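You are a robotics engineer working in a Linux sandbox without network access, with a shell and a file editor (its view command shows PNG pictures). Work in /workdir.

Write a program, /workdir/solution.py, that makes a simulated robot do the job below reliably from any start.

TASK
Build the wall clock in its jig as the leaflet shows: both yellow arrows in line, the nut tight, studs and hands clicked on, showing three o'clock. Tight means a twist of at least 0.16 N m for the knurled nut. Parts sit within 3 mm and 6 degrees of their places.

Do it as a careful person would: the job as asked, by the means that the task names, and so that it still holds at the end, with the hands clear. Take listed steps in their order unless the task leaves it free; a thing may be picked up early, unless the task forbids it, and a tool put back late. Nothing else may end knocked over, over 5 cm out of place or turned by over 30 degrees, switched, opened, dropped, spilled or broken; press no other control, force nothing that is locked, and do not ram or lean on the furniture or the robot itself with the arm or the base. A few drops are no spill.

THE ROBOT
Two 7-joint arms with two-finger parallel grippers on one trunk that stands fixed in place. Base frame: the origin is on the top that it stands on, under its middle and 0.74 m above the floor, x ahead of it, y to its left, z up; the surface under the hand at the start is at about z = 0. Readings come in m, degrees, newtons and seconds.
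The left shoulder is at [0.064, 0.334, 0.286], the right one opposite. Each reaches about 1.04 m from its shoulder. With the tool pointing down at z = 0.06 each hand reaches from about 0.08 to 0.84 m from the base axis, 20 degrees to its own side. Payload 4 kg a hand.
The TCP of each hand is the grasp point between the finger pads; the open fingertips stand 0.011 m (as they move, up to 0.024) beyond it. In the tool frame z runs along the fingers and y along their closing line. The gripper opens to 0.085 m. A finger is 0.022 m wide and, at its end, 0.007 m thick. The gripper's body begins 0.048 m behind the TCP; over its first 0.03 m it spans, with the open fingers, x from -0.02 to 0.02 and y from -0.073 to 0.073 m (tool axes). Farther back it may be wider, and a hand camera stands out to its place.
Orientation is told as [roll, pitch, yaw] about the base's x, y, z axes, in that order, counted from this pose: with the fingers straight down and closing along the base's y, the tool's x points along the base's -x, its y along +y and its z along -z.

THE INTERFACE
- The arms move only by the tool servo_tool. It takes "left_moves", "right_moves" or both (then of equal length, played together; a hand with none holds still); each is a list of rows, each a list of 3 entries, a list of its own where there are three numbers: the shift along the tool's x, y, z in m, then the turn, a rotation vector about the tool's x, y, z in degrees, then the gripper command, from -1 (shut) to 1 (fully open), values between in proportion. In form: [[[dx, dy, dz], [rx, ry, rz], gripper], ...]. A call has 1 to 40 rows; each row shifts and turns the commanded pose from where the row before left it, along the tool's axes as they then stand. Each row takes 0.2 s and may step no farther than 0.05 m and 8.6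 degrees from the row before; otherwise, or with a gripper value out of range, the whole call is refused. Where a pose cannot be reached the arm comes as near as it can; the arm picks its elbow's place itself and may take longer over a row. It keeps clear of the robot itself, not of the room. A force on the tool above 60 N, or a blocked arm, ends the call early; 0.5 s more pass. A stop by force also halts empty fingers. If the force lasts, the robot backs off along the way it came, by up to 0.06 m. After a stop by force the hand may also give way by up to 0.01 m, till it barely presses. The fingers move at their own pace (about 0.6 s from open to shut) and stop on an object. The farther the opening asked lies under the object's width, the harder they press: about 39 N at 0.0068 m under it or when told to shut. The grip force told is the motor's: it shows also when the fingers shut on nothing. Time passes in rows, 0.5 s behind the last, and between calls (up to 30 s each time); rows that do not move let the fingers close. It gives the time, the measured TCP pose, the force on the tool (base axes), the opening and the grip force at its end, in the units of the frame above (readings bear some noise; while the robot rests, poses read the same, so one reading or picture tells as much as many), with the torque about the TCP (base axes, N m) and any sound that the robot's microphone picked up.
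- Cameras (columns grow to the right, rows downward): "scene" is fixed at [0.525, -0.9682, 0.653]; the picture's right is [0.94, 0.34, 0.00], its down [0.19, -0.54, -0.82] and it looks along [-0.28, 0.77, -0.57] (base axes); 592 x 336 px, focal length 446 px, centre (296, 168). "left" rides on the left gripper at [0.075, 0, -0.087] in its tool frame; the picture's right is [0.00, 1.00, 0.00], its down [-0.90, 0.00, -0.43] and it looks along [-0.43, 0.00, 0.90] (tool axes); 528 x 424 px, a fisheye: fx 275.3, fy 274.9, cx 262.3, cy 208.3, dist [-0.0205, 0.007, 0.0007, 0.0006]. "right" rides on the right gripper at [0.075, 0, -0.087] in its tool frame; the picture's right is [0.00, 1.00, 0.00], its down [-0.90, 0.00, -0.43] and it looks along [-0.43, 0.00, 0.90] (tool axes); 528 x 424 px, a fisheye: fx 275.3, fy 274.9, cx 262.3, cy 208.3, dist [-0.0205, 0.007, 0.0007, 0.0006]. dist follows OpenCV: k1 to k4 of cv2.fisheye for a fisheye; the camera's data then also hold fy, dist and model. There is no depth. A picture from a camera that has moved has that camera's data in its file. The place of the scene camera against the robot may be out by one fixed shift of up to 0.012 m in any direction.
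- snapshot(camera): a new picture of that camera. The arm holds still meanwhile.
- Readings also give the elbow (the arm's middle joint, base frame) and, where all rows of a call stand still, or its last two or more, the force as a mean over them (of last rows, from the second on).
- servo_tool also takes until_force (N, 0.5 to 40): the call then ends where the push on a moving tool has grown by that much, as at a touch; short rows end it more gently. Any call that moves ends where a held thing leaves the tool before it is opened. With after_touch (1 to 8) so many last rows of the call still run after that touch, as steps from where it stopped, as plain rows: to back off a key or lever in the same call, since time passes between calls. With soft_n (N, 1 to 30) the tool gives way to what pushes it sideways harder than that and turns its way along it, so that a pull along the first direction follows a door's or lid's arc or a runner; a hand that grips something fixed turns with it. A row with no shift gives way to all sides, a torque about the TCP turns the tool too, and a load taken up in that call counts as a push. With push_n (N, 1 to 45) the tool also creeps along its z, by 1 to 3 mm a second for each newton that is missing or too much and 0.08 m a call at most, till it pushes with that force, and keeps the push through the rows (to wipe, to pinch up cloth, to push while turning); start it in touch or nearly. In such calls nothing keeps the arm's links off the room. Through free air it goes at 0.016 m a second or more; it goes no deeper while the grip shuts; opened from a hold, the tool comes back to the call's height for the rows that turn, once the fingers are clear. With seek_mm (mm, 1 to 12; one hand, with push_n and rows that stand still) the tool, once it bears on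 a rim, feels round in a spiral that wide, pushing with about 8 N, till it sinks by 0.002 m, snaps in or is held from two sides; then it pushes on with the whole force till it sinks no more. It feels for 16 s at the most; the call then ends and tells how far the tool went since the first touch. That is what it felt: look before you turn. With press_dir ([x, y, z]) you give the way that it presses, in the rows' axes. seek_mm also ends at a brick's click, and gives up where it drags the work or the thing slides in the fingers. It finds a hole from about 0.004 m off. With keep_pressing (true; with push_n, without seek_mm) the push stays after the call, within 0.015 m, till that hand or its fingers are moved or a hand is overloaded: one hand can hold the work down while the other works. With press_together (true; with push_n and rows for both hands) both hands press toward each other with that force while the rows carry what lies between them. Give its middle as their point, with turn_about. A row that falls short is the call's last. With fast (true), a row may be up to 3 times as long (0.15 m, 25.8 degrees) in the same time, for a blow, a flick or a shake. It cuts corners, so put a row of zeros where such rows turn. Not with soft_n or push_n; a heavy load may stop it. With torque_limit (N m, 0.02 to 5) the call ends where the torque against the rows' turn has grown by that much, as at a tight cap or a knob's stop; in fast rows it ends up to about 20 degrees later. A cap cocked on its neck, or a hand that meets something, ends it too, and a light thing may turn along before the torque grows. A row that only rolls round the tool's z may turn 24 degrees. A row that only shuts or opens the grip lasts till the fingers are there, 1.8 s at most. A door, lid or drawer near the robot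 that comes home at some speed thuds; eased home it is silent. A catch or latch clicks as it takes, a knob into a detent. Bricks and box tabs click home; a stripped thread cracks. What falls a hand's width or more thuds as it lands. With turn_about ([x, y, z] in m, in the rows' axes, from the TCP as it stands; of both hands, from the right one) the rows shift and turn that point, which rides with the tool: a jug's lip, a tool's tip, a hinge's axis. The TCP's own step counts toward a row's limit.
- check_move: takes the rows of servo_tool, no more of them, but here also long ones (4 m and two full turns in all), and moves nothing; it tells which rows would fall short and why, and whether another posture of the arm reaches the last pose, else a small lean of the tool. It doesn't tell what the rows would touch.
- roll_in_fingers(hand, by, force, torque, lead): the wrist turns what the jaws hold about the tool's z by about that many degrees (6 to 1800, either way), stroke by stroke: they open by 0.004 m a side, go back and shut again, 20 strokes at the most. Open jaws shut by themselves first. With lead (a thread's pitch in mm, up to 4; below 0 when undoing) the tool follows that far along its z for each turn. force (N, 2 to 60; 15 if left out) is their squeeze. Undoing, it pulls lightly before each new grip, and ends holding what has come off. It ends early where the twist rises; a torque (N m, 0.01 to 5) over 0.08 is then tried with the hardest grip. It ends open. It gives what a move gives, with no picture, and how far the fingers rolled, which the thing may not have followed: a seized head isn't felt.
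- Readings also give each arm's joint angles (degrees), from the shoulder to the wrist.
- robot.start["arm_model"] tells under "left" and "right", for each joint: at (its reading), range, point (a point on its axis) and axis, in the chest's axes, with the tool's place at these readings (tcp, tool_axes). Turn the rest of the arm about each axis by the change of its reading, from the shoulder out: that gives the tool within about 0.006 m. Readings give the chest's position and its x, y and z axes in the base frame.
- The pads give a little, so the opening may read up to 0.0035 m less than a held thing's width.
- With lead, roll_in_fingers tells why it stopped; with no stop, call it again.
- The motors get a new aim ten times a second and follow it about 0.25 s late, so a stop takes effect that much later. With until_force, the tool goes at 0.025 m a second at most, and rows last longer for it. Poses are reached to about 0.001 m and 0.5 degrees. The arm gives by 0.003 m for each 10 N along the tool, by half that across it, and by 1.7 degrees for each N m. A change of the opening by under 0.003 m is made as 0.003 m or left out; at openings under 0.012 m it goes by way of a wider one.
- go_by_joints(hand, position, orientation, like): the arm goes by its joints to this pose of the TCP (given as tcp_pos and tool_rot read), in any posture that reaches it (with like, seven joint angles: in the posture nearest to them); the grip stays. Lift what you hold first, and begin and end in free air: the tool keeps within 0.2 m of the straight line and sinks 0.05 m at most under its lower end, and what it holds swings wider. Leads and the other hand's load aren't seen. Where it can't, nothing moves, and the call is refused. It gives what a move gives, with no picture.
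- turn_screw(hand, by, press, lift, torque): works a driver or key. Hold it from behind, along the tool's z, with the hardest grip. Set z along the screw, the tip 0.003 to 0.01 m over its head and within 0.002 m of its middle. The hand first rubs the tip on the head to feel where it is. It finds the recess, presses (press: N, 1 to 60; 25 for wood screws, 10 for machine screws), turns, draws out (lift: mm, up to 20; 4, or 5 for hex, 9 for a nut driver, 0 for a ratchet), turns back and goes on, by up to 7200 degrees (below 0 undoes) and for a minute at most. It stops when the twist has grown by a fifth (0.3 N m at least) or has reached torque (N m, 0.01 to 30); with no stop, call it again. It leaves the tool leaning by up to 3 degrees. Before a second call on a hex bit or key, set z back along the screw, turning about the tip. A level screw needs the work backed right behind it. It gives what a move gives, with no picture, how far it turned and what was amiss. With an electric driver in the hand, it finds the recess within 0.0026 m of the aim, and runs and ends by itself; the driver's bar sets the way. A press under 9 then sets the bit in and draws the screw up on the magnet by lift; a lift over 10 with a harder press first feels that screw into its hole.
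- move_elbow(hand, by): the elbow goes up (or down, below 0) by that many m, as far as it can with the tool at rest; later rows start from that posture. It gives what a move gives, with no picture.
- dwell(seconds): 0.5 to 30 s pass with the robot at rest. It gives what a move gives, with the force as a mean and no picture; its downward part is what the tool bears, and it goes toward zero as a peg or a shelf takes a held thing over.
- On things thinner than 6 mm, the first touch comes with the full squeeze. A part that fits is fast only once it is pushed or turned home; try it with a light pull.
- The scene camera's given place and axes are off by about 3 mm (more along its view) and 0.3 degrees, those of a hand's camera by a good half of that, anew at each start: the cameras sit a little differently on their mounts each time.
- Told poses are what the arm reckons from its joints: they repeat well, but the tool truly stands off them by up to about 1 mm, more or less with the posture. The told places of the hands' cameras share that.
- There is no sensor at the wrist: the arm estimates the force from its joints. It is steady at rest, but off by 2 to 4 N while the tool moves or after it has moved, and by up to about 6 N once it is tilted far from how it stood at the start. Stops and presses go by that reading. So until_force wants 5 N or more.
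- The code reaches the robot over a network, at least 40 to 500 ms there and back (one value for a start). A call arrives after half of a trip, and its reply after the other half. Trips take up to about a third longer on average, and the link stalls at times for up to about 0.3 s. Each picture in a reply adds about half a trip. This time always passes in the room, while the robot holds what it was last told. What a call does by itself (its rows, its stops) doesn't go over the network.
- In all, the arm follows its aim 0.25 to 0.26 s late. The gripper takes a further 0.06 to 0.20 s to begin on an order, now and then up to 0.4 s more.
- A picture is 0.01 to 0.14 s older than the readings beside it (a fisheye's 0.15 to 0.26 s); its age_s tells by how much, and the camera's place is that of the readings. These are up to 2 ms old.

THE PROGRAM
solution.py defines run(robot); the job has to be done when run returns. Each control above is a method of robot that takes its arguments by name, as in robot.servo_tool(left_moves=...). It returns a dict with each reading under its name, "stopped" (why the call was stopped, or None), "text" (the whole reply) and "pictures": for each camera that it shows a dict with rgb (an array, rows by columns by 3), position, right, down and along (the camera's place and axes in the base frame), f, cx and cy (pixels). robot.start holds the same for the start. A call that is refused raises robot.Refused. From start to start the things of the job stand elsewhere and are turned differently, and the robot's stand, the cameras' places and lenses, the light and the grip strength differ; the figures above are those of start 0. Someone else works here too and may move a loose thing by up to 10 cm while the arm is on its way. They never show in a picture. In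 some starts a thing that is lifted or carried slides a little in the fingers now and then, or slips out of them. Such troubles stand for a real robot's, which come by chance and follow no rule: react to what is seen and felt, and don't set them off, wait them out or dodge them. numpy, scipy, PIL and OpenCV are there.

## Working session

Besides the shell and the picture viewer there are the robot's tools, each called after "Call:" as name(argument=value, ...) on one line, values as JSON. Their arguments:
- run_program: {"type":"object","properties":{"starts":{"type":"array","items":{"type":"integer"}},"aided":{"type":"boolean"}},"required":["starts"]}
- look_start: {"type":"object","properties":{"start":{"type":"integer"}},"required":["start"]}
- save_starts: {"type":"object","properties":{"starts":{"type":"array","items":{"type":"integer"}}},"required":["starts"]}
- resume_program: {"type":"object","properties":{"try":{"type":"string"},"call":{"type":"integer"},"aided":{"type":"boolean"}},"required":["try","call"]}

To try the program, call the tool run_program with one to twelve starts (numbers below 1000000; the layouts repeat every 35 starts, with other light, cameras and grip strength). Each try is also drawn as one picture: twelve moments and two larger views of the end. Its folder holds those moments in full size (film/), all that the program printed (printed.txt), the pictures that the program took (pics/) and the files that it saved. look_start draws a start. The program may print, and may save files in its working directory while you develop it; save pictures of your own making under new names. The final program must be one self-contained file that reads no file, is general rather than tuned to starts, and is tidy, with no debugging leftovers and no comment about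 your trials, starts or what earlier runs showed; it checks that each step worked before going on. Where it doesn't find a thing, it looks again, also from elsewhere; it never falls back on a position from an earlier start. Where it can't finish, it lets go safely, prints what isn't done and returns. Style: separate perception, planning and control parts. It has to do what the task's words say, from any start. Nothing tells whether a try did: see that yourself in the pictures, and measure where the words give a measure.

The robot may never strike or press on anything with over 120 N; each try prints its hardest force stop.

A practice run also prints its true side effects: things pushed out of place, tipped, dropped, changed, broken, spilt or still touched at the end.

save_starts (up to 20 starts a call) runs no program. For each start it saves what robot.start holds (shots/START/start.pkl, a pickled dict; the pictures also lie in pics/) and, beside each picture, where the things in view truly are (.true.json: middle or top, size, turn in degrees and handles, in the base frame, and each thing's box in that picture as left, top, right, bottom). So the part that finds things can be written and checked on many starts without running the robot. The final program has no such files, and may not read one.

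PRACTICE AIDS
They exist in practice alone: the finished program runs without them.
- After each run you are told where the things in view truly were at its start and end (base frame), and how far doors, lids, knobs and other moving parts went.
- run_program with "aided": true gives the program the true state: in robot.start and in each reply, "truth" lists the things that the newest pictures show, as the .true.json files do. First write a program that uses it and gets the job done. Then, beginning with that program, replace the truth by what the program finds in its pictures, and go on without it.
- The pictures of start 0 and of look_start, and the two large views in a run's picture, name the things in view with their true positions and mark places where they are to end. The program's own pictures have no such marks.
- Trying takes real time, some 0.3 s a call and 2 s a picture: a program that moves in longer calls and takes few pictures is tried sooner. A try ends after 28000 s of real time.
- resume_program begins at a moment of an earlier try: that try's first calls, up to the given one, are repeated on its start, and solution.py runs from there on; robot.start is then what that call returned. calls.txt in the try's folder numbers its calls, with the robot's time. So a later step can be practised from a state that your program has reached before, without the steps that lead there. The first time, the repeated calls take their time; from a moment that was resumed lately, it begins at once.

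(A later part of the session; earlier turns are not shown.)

```bash
cd /workdir; cat src/85_handling.py
```

```text
# ======================================================================================
# Control: handling parts
# ======================================================================================

def heard_snap(reply):
    return "snap" in reply["text"] or "click" in reply["text"]


class Handler:
    """Takes a part with one hand, and sets it down or puts it into the clock."""

    PUSH = 20.0
    PECKS = [(0.0, 0.0), (1.0, 0.0), (-1.0, 0.0), (0.0, 1.0), (0.0, -1.0), (2.0, 0.0), (-2.0, 0.0)]
    PRESS_OPENINGS = {RUBBER_KIND: 0.014, STEEL_KIND: 0.014, HOUR_KIND: 0.007, MINUTE_KIND: 0.007}
    NUT_TWIST = 0.25

    def __init__(self, crew):
        self.crew, self.scene, self.rig = crew, crew.scene, crew.rig
        self.planner = GraspPlanner(crew)

    def carry_out(self, transfer):
        """Takes a part and brings it to its goal. A grasp that fails isn't liked again."""
        self.planner.failed.append(transfer.part.pose @ transfer.grasp.tool)
        self._pick(transfer)
        (self._put_in if isinstance(transfer.goal, Seat) else self._set_down)(transfer.arm, transfer.goal)
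        self.planner.failed.pop()

    def _pick(self, transfer):
        arm, part, grasp = transfer.arm, transfer.part, transfer.grasp
        arm.set_grip(grasp.opening)
        self.crew.go(arm, transfer.posture, [part.pose @ grasp.tool, (part.pose @ grasp.tool).raised(LIFT)])
        if not self.scene.confirm(part, self.crew.look(arm)):
            raise Setback(f"the {part.kind.name} isn't where it was")
        tool = part.pose @ grasp.tool
        part.measured = False
        pads = part.pose.apply(grasp.pad_corners())
        flat = part.kind in WASHER_KINDS and (pads[:, 2] - self.scene.ground(pads)).min() < 1.5 * MM
        arm.glide(backed(tool, 0.012))
        arm.feel(tool.raised(-3.5 * MM if flat else 0.0), 8.0)
        if (tool.p - arm.pose.p) @ tool.axis > (3.5 if flat else 2.5) * MM:
            arm.glide(backed(tool, STAND_OFF))
            raise Setback(f"something is in the way at the {part.kind.name}")
        arm.set_grip(grasp.grip.clench)
        if not arm.holds(grasp.grip.width):
            self._let_go(arm, grasp)
            raise Setback(f"the fingers missed the {part.kind.name}")
        arm.load = Load(part.kind, grasp, arm.pose.inverse() @ part.pose)
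        self.scene.loose.remove(part)
        arm.glide(arm.pose.raised(LIFT))

    def _let_go(self, arm, grasp):
        """Opens the fingers and draws the hand back."""
        arm.set_grip(grasp.opening)
        arm.load = None
        arm.glide(backed(arm.pose, 0.02), backed(arm.pose, 0.02).raised(0.025))

    def _bring(self, arm, goal):
        """Takes the load to above its goal; gives the tool's pose at the goal."""
        def useful(tool):
            return goal.tilt == TOPPLING or self.planner.can_go_on(Part(arm.load.kind, tool @ arm.load.pose))

        query = self.crew.planner(arm), goal, arm.load.grasp, arm.joints
        preferred = self.planner.landings(*query, useful) if isinstance(goal, Rest) else []
        for _, posture, tool in itertools.islice(itertools.chain(preferred, self.planner.landings(*query)), 8):
            try:
                self.crew.go(arm, posture, [tool])
            except NoWay:
                continue
            if not arm.holds(arm.load.grasp.grip.width):
                raise Setback(f"the {arm.load.kind.name} slipped out of the fingers")
            return tool
        raise Setback(f"the {arm.load.kind.name} can't be put down as it is held")

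    def _set_down(self, arm, rest):
        tool, load = self._bring(arm, rest), arm.load
        arm.glide(tool.raised(0.007))
        arm.feel(tool.raised(-0.004), 5.0, MM)
        self.scene.loose.append(Part(load.kind, arm.pose @ load.pose, measured=False))
        self._let_go(arm, load.grasp)

    def _take_aim(self, arm, seat):
        """The tool's pose that puts the load on its seat, by a picture of both."""
        load, view = arm.load, self.crew.look(arm)
        fit = measure_load(view, load)
        if fit.score > 0.8 * load.kind.least_score:
            load.place(fit.pose)
        held = arm.pose @ load.pose
        if self.scene.built and not self.scene.refit_clock(view, [(load.kind.shape, held)]):
            raise Setback("the clock doesn't show in its jig")
        if not seat.suits(load.grasp):
            raise Setback(f"the {load.kind.name} has slid in the fingers")
        target = Pose(seat.pose.p, shortest_turn(held.axis, Z) @ held.R) if load.kind.spins else seat.pose
        return target @ load.pose.inverse()

    def _put_in(self, arm, seat):
        """Puts the load on its seat and notes it as built in."""
        self._bring(arm, seat)
        drive = self._click_in if seat.clicks else self._lower
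        for _ in range(3):
            tool = self._take_aim(arm, seat)
            arm.glide(tool.raised(seat.hover), tool.raised(seat.clearance))
            outcome = drive(arm, seat, tool)
            if outcome is not None:
                break
            arm.glide(tool.raised(seat.hover))
        else:
            raise Setback(f"the {seat.name} doesn't go onto its seat")
        grasp, arm.load = arm.load.grasp, None
        part = Part(seat.kind, arm.pose @ grasp.tool.inverse(), measured=False)
        self.scene.loose.append(part)
        if seat.kind is NUT_KIND:
            self._tighten(arm, seat, part)
        else:
            self._let_go(arm, grasp)
            self._check(arm, seat, part, outcome)

    def _lower(self, arm, seat, tool):
        """Lowers the load, trying beside a spot that blocks it. True once it is on, else None."""
        goal = tool.raised(seat.drop(arm.load.grasp) if seat.kind in WASHER_KINDS else -4 * MM)
        for peck in self.PECKS:
            aside = arm.pose.R @ np.r_[peck, 0.0] * [MM, MM, 0.0]
            if any(peck):
                arm.glide(arm.pose.raised(0.002), tool.shifted(aside).raised(arm.pose.p[2] + 0.002 - tool.p[2]))
            arm.feel(goal.shifted(aside), step=(1 if seat.kind is NUT_KIND else 2) * MM)
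            if not arm.holds(arm.load.grasp.grip.width):
                raise Setback(f"the {seat.name} slipped out of the fingers")
            if arm.pose.p[2] - tool.p[2] < seat.catch:
                return True
        return None

    def _click_in(self, arm, seat, tool):
        """Pushes the load home. Tells whether it clicked; None if it didn't find its way in."""
        down = (arm.pose.R.T @ -Z).tolist()
        clicked = False
        if seat.kind in HAND_KINDS:
            arm.feel(tool.raised(-0.008), self.PUSH, 2 * MM)
            clicked = heard_snap(self.rig.readings)
        for _ in range(2):
            if clicked or arm.pose.p[2] - tool.p[2] < 1.5 * MM:
                break
            arm.play(arm.still(2), push_n=self.PUSH, seek_mm=4 if seat.kind in STUD_KINDS else 3, press_dir=down)
            clicked = heard_snap(self.rig.readings)
        return clicked if clicked or arm.pose.p[2] - tool.p[2] < seat.catch else None

    def _build_in(self, part, pose):
        self.scene.loose.remove(part)
        self.scene.built.append(Part(part.kind, pose))

    def _check(self, arm, seat, part, felt_home):
        """Notes a part as built in if touch and sight bear that out; presses it home if it stands proud."""
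        if seat.clicks and felt_home:
            return self._build_in(part, seat.pose)
        view = self.crew.look(arm)
        if self.scene.built:
            self.scene.refit_clock(view, [part.body])
        fit = self.scene.find_on_seat(seat.kind, seat.pose, view)
        seen = fit.score > seat.kind.least_score
        if seat.kind is MOVEMENT_KIND and seen:
            self._build_in(part, fit.pose)
        elif seat.kind in WASHER_KINDS and not (seen and fit.pose.p[2] > seat.pose.p[2] + 2.5 * MM):
            self._build_in(part, seat.pose)
        elif seen:
            part.pose = fit.pose
            self.finish(seat, part)
        else:
            raise Setback(f"the {seat.name} doesn't show on its seat")

    def _hover_over(self, place, opening, arms=None):
        """Takes a hand to above a place on the clock, fingers down; gives the arm."""
        def moves(arm):
            for side in (0, 45, -45, 90, -90, 135, -135, 180):
                tool = Pose(place + Z * fingertip(opening), tool_down(arm.pose.yaw + side))
                yield [tool.raised(0.04), tool.raised(0.015)]

        arm, posture, move = self.crew.easiest(moves, arms, clearance=0.0)
        arm.set_grip(opening)
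        self.crew.go(arm, posture, move[1:])
        self.scene.refit_clock(self.crew.look(arm))
        return arm

    def finish(self, seat, part):
        """Brings home a part that already stands on its seat."""
        part.measured = False
        if seat.kind is NUT_KIND:
            arm = self._hover_over(part.pose.p, 0.035, [self.crew.right])
            self._straddle_nut(arm)
            return self._tighten(arm, seat, part)
        opening, top = self.PRESS_OPENINGS.get(seat.kind, 0.0), seat.kind.shape.high[2]
        arm = self._hover_over(part.pose.p + Z * top, opening)
        home = Pose(seat.pose.p + Z * (top + fingertip(opening)), tool_down(arm.pose.yaw))
        arm.glide(home.raised(0.03), home.raised(max(0.0, part.pose.p[2] - seat.pose.p[2]) + 0.008))
        arm.feel(home.raised(-0.009), self.PUSH if seat.clicks else 10.0, 1.5 * MM)
        proud = arm.pose.p[2] - home.p[2]
        arm.glide(home.raised(0.04))
        if abs(proud) > 2.5 * MM:
            raise Setback(f"the {seat.name} doesn't go home under the fingertips")
        self._build_in(part, seat.pose)

    def _straddle_nut(self, arm):
        """Sets the open fingers on either side of the nut, just above the disc."""
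        tip = self.scene.base.pose.p + Z * (DISC_THICKNESS + 1.8) * MM
        tool = Pose(tip + Z * fingertip(GRIPS[NUT_KIND][0].width), tool_down(arm.pose.yaw))
        arm.glide(tool.raised(max(0.0, arm.pose.p[2] - tool.p[2])), tool)

    def _tighten(self, arm, seat, part):
        """Runs the nut down its thread until the twist rises."""
        for _ in range(10):
            stopped = self.rig.call("roll_in_fingers", hand=arm.hand, by=360, force=15, torque=self.NUT_TWIST,
                                    lead=1.0)["stopped"] or ""
            arm.grip = arm.opening
            view = self.crew.look(arm)
            self.scene.refit_clock(view, [part.body])
            if "twist" in stopped:
                break
            self._straddle_nut(arm)
        arm.glide(arm.pose.raised(0.04))
        fit = self.scene.find_on_seat(NUT_KIND, seat.pose, self.crew.look(arm))
        if "twist" not in stopped or fit.score < NUT_KIND.least_score or fit.pose.p[2] > seat.pose.p[2] + 2.5 * MM:
            raise Setback("the nut isn't down and tight")
        self._build_in(part, seat.pose)

    def recover(self):
        """Gets the hands clear after a setback, and sets down what they still hold."""
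        for arm in self.crew.arms():
            if arm.load is not None and not arm.holds(arm.load.grasp.grip.width):
                fallen = arm.pose @ arm.load.pose
                level = self.scene.ground(fallen.p[None])[0] + 0.005
                self.scene.loose.append(Part(arm.load.kind, fallen.raised(level - fallen.p[2]), measured=False))
                arm.load = None
            if arm.pose.p[2] < 0.15:
                arm.play(arm.rows_through([arm.pose.raised(0.03)], 0.02))
            if arm.load is not None:
                held = Part(arm.load.kind, arm.pose @ arm.load.pose)
                rests = (rest for rest in ways_to_rest(self.scene, held) if rest.lean(arm.load.grasp.tool.R) is not None)
                self._set_down(arm, next(rests, Rest(self.scene, held, None)))


class DiscCarrier:
    """Carries the disc between both hands, for it is wider than the fingers open."""

    def __init__(self, crew):
        self.crew, self.scene, self.rig = crew, crew.scene, crew.rig
        self.straddle = None

    def _play(self, paths, **options):
        """Moves both tools along their paths of poses, in step."""
        moves = {f"{arm.hand}_moves": [arm.rows(a, b, 1)[0] for a, b in zip(path, path[1:])]
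                 for arm, path in zip(self.straddle.arms, paths)}
        return self.rig.call("servo_tool", **moves, **options)["stopped"]

    def _reach(self, disc, gap, rows, **options):
        """Sets the hands at a gap from the rim."""
        return self._play([[arm.pose.toward(tool, share) for share in np.linspace(0, 1, rows + 1)]
                           for arm, tool in zip(self.straddle.arms, self.straddle.tools(disc, gap))], **options)

    def _shift(self, start, goal, step, **options):
        """Moves the held disc from one pose to another; gives where it should now be."""
        leader = self.straddle.arms[0]
        distance, angle = start.gap(goal)
        way = [start.toward(goal, share) for share in np.linspace(0, 1, min(39, int(max(distance / step, angle / 3))) + 2)]
        holds = [start.inverse() @ arm.pose for arm in self.straddle.arms]
        if self._play([[pose @ hold for pose in way] for hold in holds], **options) and not options:
            raise Setback("the disc met something on its way")
        return leader.pose @ holds[0].inverse()

    def _see(self, guess):
        """The disc's pose in the leader's picture, near a guess."""
        view = self.crew.look(self.straddle.arms[0])
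        fit = fit_outline(DISC, guess, [view], (3, 3, 3), (2, 2, 2), reaches=(8, 6, 4, 3, 2, 1.5, 1.5))
        if fit.score < DISC_KIND.least_score or fit.pose.tilt > 6:
            raise Setback("the disc isn't where it should be")
        return fit.pose

    def _approach(self, disc):
        paths = zip(self.straddle.tools(disc.pose, Straddle.BESIDE), self.straddle.tools(disc.pose, Straddle.TIGHT))
        for arm, posture, onward in zip(self.straddle.arms, self.straddle.postures, paths):
            arm.set_grip(Straddle.OPENING)
            self.crew.go(arm, posture, onward, alone=arm is self.straddle.arms[0])
        fit = measure_disc([self.crew.look(self.straddle.arms[0])], disc.pose)
        if fit.score < DISC_KIND.least_score:
            raise Setback("the disc isn't where it was")
        disc.pose = fit.pose

    def _let_go(self):
        """Parts the hands, raises them and parks one."""
        arms = self.straddle.arms
        outward = unit((arms[0].pose.p - arms[1].pose.p) * [1.0, 1.0, 0.0])
        for out, up, rows in ((0.013, 0.0, 6), (0.0, 0.06, 3), (0.02, 0.0, 1)):
            self._play([[arm.pose.shifted((sense * out * outward + up * Z) * share) for share in np.linspace(0, 1, rows + 1)]
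                        for arm, sense in zip(arms, (1, -1))])

    def carry(self, disc, seat):
        """Takes the disc over the shaft and down onto the jig's pegs; notes it as built in if it sits right."""
        self.straddle, goal = plan_straddle(self.crew, disc, seat.pose)
        if self.straddle is None:
            raise Setback("the two hands can't get at the disc")
        leader = self.straddle.arms[0]
        self.scene.refit_clock(self.crew.look_at(goal.p + Z * 0.012, Finder.FROM_NEAR, arms=[leader])[0], [disc.body])
        goal = Pose(seat.pose.p, goal.R)
        disc.measured = False
        try:
            self._approach(disc)
            self._reach(disc.pose.raised(0.022), Straddle.BESIDE, 3)
            if self._reach(disc.pose, Straddle.BESIDE, 8, until_force=8.0):
                raise Setback("something is in the way beside the disc")
            self._reach(disc.pose, Straddle.TIGHT, 10)
            disc.pose = self._see(disc.pose)
            high = goal.raised(Straddle.CARRY - goal.p[2])
            for stop, step in ((disc.pose.raised(high.p[2] - disc.pose.p[2]), 0.008), (high, 0.012),
                               (goal.raised(0.022), 0.006)):
                disc.pose = self._shift(disc.pose, stop, step)
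                disc.pose = self._see(disc.pose)
            disc.pose = self._shift(disc.pose, goal.raised(-0.004), 0.002, until_force=6.0)
        finally:
            if apart(leader.pose.p, self.straddle.arms[1].pose.p) < 2 * (Straddle.TOUCH + 0.015):
                self._let_go()
        disc.pose = self._see(disc.pose)
        if abs(disc.pose.p[2] - seat.pose.p[2]) > 2 * MM or disc.pose.gap(seat.pose)[1] > 3.0:
            raise Setback("the disc doesn't sit right yet")
        self.scene.loose.remove(disc)
        self.scene.built.append(Part(DISC_KIND, Pose.level([*disc.pose.p[:2], DISC_LEVEL * MM], disc.pose.yaw)))
```

```bash
cd /workdir; cat src/70_control.py src/80_crew.py src/82_search.py src/90_job.py
```

```text
# ======================================================================================
# Control
# ======================================================================================

class Setback(Exception):
    """A step didn't work out and may be tried again."""


class NoWay(Setback):
    """No free route was found; nothing has moved."""


class Rig:
    """The link to the robot, with its newest readings."""

    def __init__(self, robot):
        self.robot, self.readings = robot, dict(robot.start)

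    def call(self, control, **arguments):
        try:
            reply = getattr(self.robot, control)(**arguments)
        except self.robot.Refused as refusal:
            raise Setback(f"{control} was refused: {refusal}") from None
        self.readings.update(reply)
        return reply


class Arm:
    """One arm with its gripper and camera."""

    MAX_ROWS = 40
    TOUCH = 6.0

    def __init__(self, rig, hand):
        self.rig, self.hand = rig, hand
        self.chain = Chain(rig.readings, hand)
        self.grip = FULL_OPENING
        self.load = None
        picture = View(rig.readings["pictures"][hand])
        self.mount = self.pose.inverse() @ picture.camera

    def _reading(self, name):
        return np.array(self.rig.readings[f"{self.hand}_{name}"], float)

    @property
    def pose(self):
        angles = Rotation.from_euler("xyz", self._reading("tool_rot"), degrees=True)
        return Pose(self._reading("tcp_pos"), angles.as_matrix() @ DOWN)

    @property
    def joints(self):
        return self._reading("joint angles")

    @property
    def opening(self):
        return float(self._reading("width"))

    def holds(self, width):
        """Whether the fingers press on something of about this width."""
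        return self._reading("gripper_force") > 3.0 and abs(self.opening - width) < 4 * MM

    def look(self):
        """A picture, taken once the arm has come to rest."""
        self.rig.call("dwell", seconds=0.5)
        picture = self.rig.call("snapshot", camera=self.hand)["pictures"][self.hand]
        return View(picture, self.pose @ self.mount, self.pose, self.opening)

    def still(self, count=1):
        return [[[0.0] * 3, [0.0] * 3, float(np.clip(2 * self.grip / FULL_OPENING - 1, -1, 1))]] * count

    def rows(self, start, goal, count):
        """Rows for a straight move in so many equal steps."""
        swing = turn_vector(start.R.T @ goal.R) / count
        return [[(start.toward(goal, i / count).R.T @ (goal.p - start.p) / count).tolist(), swing.tolist(),
                 self.still()[0][2]] for i in range(count)]

    def rows_through(self, goals, step):
        rows, here = [], self.pose
        for goal in goals:
            distance, angle = here.gap(goal)
            if distance > 0.05 * MM or angle > 0.05:
                rows += self.still(1 if rows else 0) + self.rows(here, goal, int(max(distance / step, angle / 8.0)) + 1)
                here = goal
        return rows

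    def play(self, rows, **options):
        """Sends rows; tells why the arm was stopped, if it was."""
        for first in range(0, len(rows), self.MAX_ROWS):
            moves = {f"{self.hand}_moves": rows[first:first + self.MAX_ROWS]}
            stopped = self.rig.call("servo_tool", **moves, **options)["stopped"]
            if stopped:
                return stopped
        return None

    def glide(self, *goals, step=0.035):
        """Moves straight through free air."""
        stopped = self.play(self.rows_through(goals, step))
        if stopped or self.pose.gap(goals[-1])[0] > 5 * MM:
            raise Setback(f"the {self.hand} arm didn't get through: {stopped or 'out of reach'}")

    def feel(self, goal, force=TOUCH, step=0.003):
        """Moves slowly toward a goal; tells whether the tool met something on the way."""
        return self.play(self.rows_through([goal], step), until_force=force) is not None

    def swing(self, joints):
        """Goes to a posture by the joints."""
        goal = self.chain.forward(joints)[0]
        angles = Rotation.from_matrix(goal.R @ DOWN).as_euler("xyz", degrees=True)
        stopped = self.rig.call("go_by_joints", hand=self.hand, position=goal.p.tolist(),
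                                orientation=angles.tolist(), like=joints.tolist())["stopped"]
        if stopped:
            raise Setback(f"the {self.hand} arm didn't get through: {stopped}")

    def follow(self, legs):
        """Goes along a route of poses and postures."""
        for straight, group in itertools.groupby(legs, lambda leg: isinstance(leg, Pose)):
            if not straight:
                for joints in group:
                    self.swing(joints)
                continue
            goals = list(group)
            if any(self.pose.gap(goal)[0] > 2.5 * MM or self.pose.gap(goal)[1] > 1.5 for goal in goals):
                self.glide(*goals)

    def set_grip(self, opening):
        self.grip = opening
        self.play(self.still())


# ======================================================================================
# Control: two arms in one scene
# ======================================================================================

class Crew:
    """Both arms: one works while the other is parked."""

    def __init__(self, rig, scene):
        self.rig, self.scene = rig, scene
        self.left, self.right = Arm(rig, "left"), Arm(rig, "right")
        self.active = min((self.left, self.right), key=lambda arm: abs(arm.pose.p[1]))
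        self.parked = set()

    def other(self, arm):
        return self.left if arm is self.right else self.right

    def arms(self):
        return [self.active, self.other(self.active)]

    def mover(self, arm, other_joints=None, but=None):
        """An arm among all obstacles, the other arm included."""
        other = self.other(arm)
        other_joints = other.joints if other_joints is None else other_joints
        probes = hand_probes(arm.opening, 0.3)
        if arm.load is not None:
            probes = np.vstack([probes, arm.load.pose.apply(arm.load.kind.shape.vertices())])
        return Mover(arm.chain, self.scene.bodies(but) + other.chain.bodies(other_joints), probes)

    def parking(self, arm):
        """A posture high up that takes an arm out of the other's way."""
        if arm in self.parked or self.scene.jig is None:
            return arm.joints
        mover = Mover(arm.chain, self.scene.room, hand_probes(FULL_OPENING, 10))
        postures = [arm.chain.tucked(base, arm.joints[6]) for base in (0, 20, 40)]
        return next(filter(mover.fits, postures), postures[-1])

    def planner(self, arm, **options):
        """An arm as it can move once the other is parked."""
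        return self.mover(arm, self.parking(self.other(arm)), **options)

    def _travel(self, arm, posture, onward=(), exact=False):
        legs = self.mover(arm).route(arm.joints, posture, onward, exact)
        if legs is None:
            raise NoWay(f"there is no free way for the {arm.hand} arm")
        self.parked.discard(arm)
        arm.follow(legs)

    def park(self, arm):
        if arm not in self.parked and self.scene.jig is not None:
            self._travel(arm, self.parking(arm), exact=True)
            self.parked.add(arm)

    def go(self, arm, posture, onward=(), alone=True):
        """Takes an arm to a posture's pose, ready to go on through further poses."""
        if alone:
            self.park(self.other(arm))
        self.active = arm
        self._travel(arm, posture, onward)

    def toll(self, arm):
        """What it costs to change over to an arm."""
        return 0.0 if arm is self.active else 0.6

    def effort(self, arm, posture):
        return arm.chain.effort(arm.joints, posture) + self.toll(arm)

    def easiest(self, moves, arms=None, clearance=0.008, enough=5):
        """Of the first moves (lists of poses) that an arm can make: the easiest, as arm, posture and move."""
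        options = []
        for arm in arms or self.arms():
            mover = self.planner(arm)
            free = (move for move in moves(arm) if all(mover.hand_fits(pose, clearance) for pose in move))
            posed = ((mover.posture_for(move[0], move[1:]), move) for move in free)
            possible = ((self.effort(arm, posture), arm, posture, move) for posture, move in posed
                        if posture is not None)
            options += itertools.islice(possible, enough)
            if options and min(option[0] for option in options) < 0.9:
                break
        if not options:
            raise Setback("no arm gets there")
        return min(options, key=lambda option: option[0])[1:]

    def look_at(self, target, distances, baseline=0.0, arms=None, spin=0.0):
        """One picture of a place, or two from points a baseline apart."""
        screens = self.scene.screens()

        def in_sight(tool):
            eye = tool.apply(MOUNT.p)
            return not any(shape.hides(pose.local(eye), pose.local([target + Z * 0.004]))[0]
                           for shape, pose in screens if shape.distance(pose.local(target + Z * 0.004)) > 0)

        def moves(arm):
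            for lean, distance, swing in itertools.product((0, 20, -15, 35), distances, (0, 45, -45, 90, -90, 135,
                                                                                         -135, 180)):
                tool = viewpoint(target, distance, tool_down(arm.pose.yaw + spin + swing, lean))
                stops = [tool.shifted(side * tool.R[:, 1] * baseline / 2) for side in ((-1, 1) if baseline else (0,))]
                if all(map(in_sight, stops)):
                    yield sorted(stops, key=lambda stop: np.linalg.norm(stop.p - arm.pose.p))

        arm, posture, stops = self.easiest(moves, arms)
        self.go(arm, posture, stops[1:])
        views = [self.look(arm)]
        for stop in stops[1:]:
            arm.glide(stop)
            views.append(self.look(arm))
        return views

    def look(self, arm):
        """A picture from where an arm stands, in which both arms count as screens."""
        view = arm.look()
        view.screens += [link for each in self.arms() for link in each.chain.bodies(each.joints, 50)[:2]]
        return view

    def calibrate(self, arm):
        """Finds where the camera truly sits on the hand by turning it over the jig."""
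        over = Pose(self.scene.jig.p + Z * 0.135, tool_down(heading(self.scene.jig.p - arm.chain.shoulder)))
        mover = self.planner(arm)
        spins = np.array([110.0, 0.0, -110.0]) * (1 if arm.joints[6] > 0 else -1)
        for posture in arm.chain.postures(over):
            postures = [np.r_[posture[:6], spin] for spin in spins]
            if all(map(mover.fits, postures)):
                break
        else:
            raise Setback(f"the {arm.hand} hand doesn't fit over the jig")
        self.park(self.other(arm))
        self.active = arm
        self._travel(arm, postures[0], exact=True)
        views = [arm.look()]
        for posture in postures[1:]:
            arm.swing(posture)
            views.append(arm.look())
        arm.mount, jig = fit_mount(views, JIG, self.scene.jig)
        return jig


# ======================================================================================
# Control: looking about
# ======================================================================================

class Finder:
    """Takes the cameras to wherever the scene isn't known well enough."""

    OVERVIEWS = [(0.25, 0.0, 0.4), (0.3, 0.2, 0.4), (0.3, -0.2, 0.4), (0.4, 0.0, 0.42)]
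    FROM_HIGH, FROM_NEAR = (0.34, 0.30, 0.38), (0.18, 0.21, 0.25)
    BENCH_RADIUS = 0.56

    def __init__(self, crew):
        self.crew, self.scene = crew, crew.scene
        self.unseen_fixtures = [(RACK, 0.012, 0.75), (TRAY, 0.008, 0.55)]
        self.spin = 0.0

    def find_jig(self):
        """Finds the jig and the leaflet from high up, and calibrates both cameras on the jig."""
        crew, scene = self.crew, self.scene
        for arm in crew.arms():
            if arm.pose.p[2] < 0.34:
                arm.glide(arm.pose.raised(0.36 - arm.pose.p[2]))
        for place in self.OVERVIEWS:
            try:
                arm, posture, _ = crew.easiest(lambda _: [[Pose(place, tool_down(side))] for side in (180, 150, 210)])
                crew.go(arm, posture)
            except Setback:
                continue
            view = crew.look(arm)
            jig = find_fixture(view, JIG, POCKET_FLOOR * MM, TRUNK)
            leaflet = find_leaflet(view, jig.pose)
            if jig.score > 0.45 and leaflet.score > 0.6:
                scene.furnish(jig.pose, leaflet.pose)
                first, second = (crew.calibrate(arm) for arm in crew.arms())
                scene.furnish(first.toward(second, 0.5), leaflet.pose)
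                return
        raise Setback("the jig and the leaflet aren't in sight")

    def take_inventory(self):
        """Finds the other fixtures and as many of the parts as show; the rest is searched for when its turn comes."""
        survey = Survey(self.scene, self.scene.jig.p, self.BENCH_RADIUS)
        while (self.unseen_fixtures or self.scene.missing(DISC_KIND)) and self._widen(survey):
            self._note_fixtures(survey.views[-1])
            self._note_disc(survey.views[-1])
        for kind in SMALL_KINDS:
            self._comb(kind, survey)
        return True

    def _widen(self, survey):
        """Adds a picture to a survey; tells whether there was anything left to see."""
        while (aim := survey.next_aim()) is not None:
            try:
                survey.views += self.crew.look_at(aim, self.FROM_HIGH, spin=self.spin)
                return True
            except Setback:
                continue
        return False

    def _note_fixtures(self, view):
        for entry in list(self.unseen_fixtures):
            shape, level, least_score = entry
            fit = find_fixture(view, shape, level, self.scene.room[1:] + self.scene.supports())
            if fit.score > least_score:
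                self.scene.fixtures.append((shape, fit.pose))
                self.unseen_fixtures.remove(entry)

    def _note_disc(self, view):
        if self.scene.missing(DISC_KIND):
            fit = find_disc(view, self.scene.room[1:])
            if fit.score > DISC_KIND.least_score:
                self._inspect_disc(fit.pose)

    def _inspect_disc(self, rough):
        scene = self.scene
        scene.loose = [part for part in scene.loose if part.kind is not DISC_KIND]
        fit = measure_disc(self._close_pictures(rough.p + Z * DISC_THICKNESS * MM, 0.07), rough, scene.room[1:])
        if fit.score > DISC_KIND.least_score:
            scene.loose.append(Part(DISC_KIND, fit.pose))
            raised = fit.pose.p[2] > 0.03 and apart(fit.pose.p, scene.jig.p) > JIG_SHADOW
            if raised and all(shape is not PEDESTAL for shape, _ in scene.fixtures):
                scene.fixtures.append((PEDESTAL, Pose(fit.pose.p * [1.0, 1.0, 0.0])))

    def _close_pictures(self, place, farther=0.0):
        distances = np.add(self.FROM_NEAR, farther)
        try:
            return self.crew.look_at(place, distances, 0.12, spin=self.spin)
        except Setback:
            return self.crew.look_at(place, distances, 0.06, spin=self.spin)

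    def inspect(self, place):
        """Brings what is known round a place up to date."""
        self.scene.take_stock(self._close_pictures(place), place, 0.05)

    def _comb(self, kind, survey, spared=0):
        """Inspects a survey's likely spots until no more than so many parts of a kind are missing."""
        misses = 0
        while self.scene.missing(kind) > spared and misses < 6:
            score, place = survey.best_sighting(kind)
            if score < 0.45 and self._widen(survey):
                continue
            if score < 0.25:
                return
            before = self.scene.missing(kind)
            survey.checked.append(place)
            try:
                self.inspect(place)
            except Setback:
                pass
            misses += self.scene.missing(kind) >= before

    def _search(self, kind, place, spared):
        """Looks for a part round a place, then on the whole bench, then once more from other sides."""
        bench = self.scene.jig.p, self.BENCH_RADIUS
        for self.spin, area in ((0.0, (place, 0.2)), (0.0, bench), (120.0, bench)):
            survey = Survey(self.scene, *area)
            if kind is DISC_KIND:
                while self.scene.missing(kind) and self._widen(survey):
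                    self._note_disc(survey.views[-1])
            else:
                self._comb(kind, survey, spared)
        self.spin = 0.0

    def refresh(self):
        """Measures the parts that may have moved, and searches for those that have gone."""
        for part in [part for part in self.scene.loose if not part.measured]:
            if part not in self.scene.loose:
                continue
            before = self.scene.missing(part.kind)
            if part.kind is DISC_KIND:
                self._inspect_disc(part.pose)
            else:
                self.inspect(part.middle)
                self.scene.loose = [other for other in self.scene.loose if other is not part]
            self._search(part.kind, part.middle, before)

    def parts(self, kind):
        """The loose parts of a kind, freshly measured where need be; there is at least one."""
        self.refresh()
        if not self.scene.lying(kind):
            self._search(kind, self.scene.jig.p, self.scene.wanted(kind) - 1)
        if not self.scene.lying(kind):
            raise Setback(f"no {kind.name} is in sight")
        return self.scene.lying(kind)


# ======================================================================================
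# The job
# ======================================================================================

class Job:
    """The leaflet's steps, each one tried until it has been seen or felt to work."""

    MOST_MOVES = 14

    def __init__(self, robot):
        self.scene = Scene()
        self.crew = Crew(Rig(robot), self.scene)
        self.finder, self.handler = Finder(self.crew), Handler(self.crew)
        self.planner = self.handler.planner
        self.todo = leaflet_steps(self.scene)

    def _persist(self, move, *arguments):
        """Repeats a move until it tells that its step is done, getting clear after each setback."""
        troubled = False
        for _ in range(self.MOST_MOVES):
            try:
                if troubled:
                    self.handler.recover()
                    troubled = False
                if move(*arguments):
                    return
            except Setback as setback:
                print(f"Setback: {setback}.")
                troubled = True
        raise Setback("too many tries")

    def _set_aside(self, parts):
        """Moves one of some parts to a free spot, if possible one that gets nearer to upright by that."""
        errands = [(part, rest) for part in parts for rest in ways_to_rest(self.scene, part)]
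        transfer = self.planner.transfer(sorted(errands, key=lambda errand: errand[1].tilt is None))
        if transfer is not None:
            self.handler.carry_out(transfer)
        return transfer is not None

    def _clear_jig(self):
        """Takes one stray part from where the disc would cover it; tells whether none is left."""
        self.finder.refresh()
        return not self._set_aside([part for part in self.scene.loose if part.kind not in (MOVEMENT_KIND, DISC_KIND)
                                    and apart(part.middle, self.scene.jig.p) < JIG_SHADOW])

    def _install(self, seat):
        """Makes one move toward filling a seat; tells whether it is filled."""
        parts = self.finder.parts(seat.kind)
        if seat.kind is DISC_KIND:
            DiscCarrier(self.crew).carry(parts[0], seat)
            return True
        for part in filter(seat.bears, parts):
            self.handler.finish(seat, part)
            return True
        errands = [(part, seat) for part in parts]
        transfer = seat.kind is NUT_KIND and self.planner.transfer(errands, [self.crew.right])
        transfer = transfer or self.planner.transfer(errands)
        if transfer is not None:
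            self.handler.carry_out(transfer)
            return True
        neighbours = [part for part in self.scene.loose
                      if part.kind is not DISC_KIND and 0 < apart(part.middle, parts[0].middle) < 0.07]
        if not self._set_aside(parts) and not self._set_aside(neighbours):
            parts[0].measured = False
            raise Setback(f"no hand gets at the {seat.kind.name}")
        return False

    def prepare(self):
        self.finder.find_jig()
        self._persist(self.finder.take_inventory)
        self._persist(self._clear_jig)

    def build(self):
        while self.todo:
            self._persist(self._install, self.todo[0])
            self.todo.pop(0)

    def withdraw(self):
        """Sets down what the hands hold and takes them clear of the work."""
        for step in (self.handler.recover, *(functools.partial(self.crew.park, arm) for arm in self.crew.arms())):
            try:
                step()
            except Setback as setback:
                print(f"Setback: {setback}.")


def run(robot):
    job = Job(robot)
    try:
        job.prepare()
        job.build()
    except Setback as setback:
        print(f"Giving up: {setback}.")
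    job.withdraw()
    print("Not done: " + ", ".join(seat.name for seat in job.todo) if job.todo else "The clock is built.")
```

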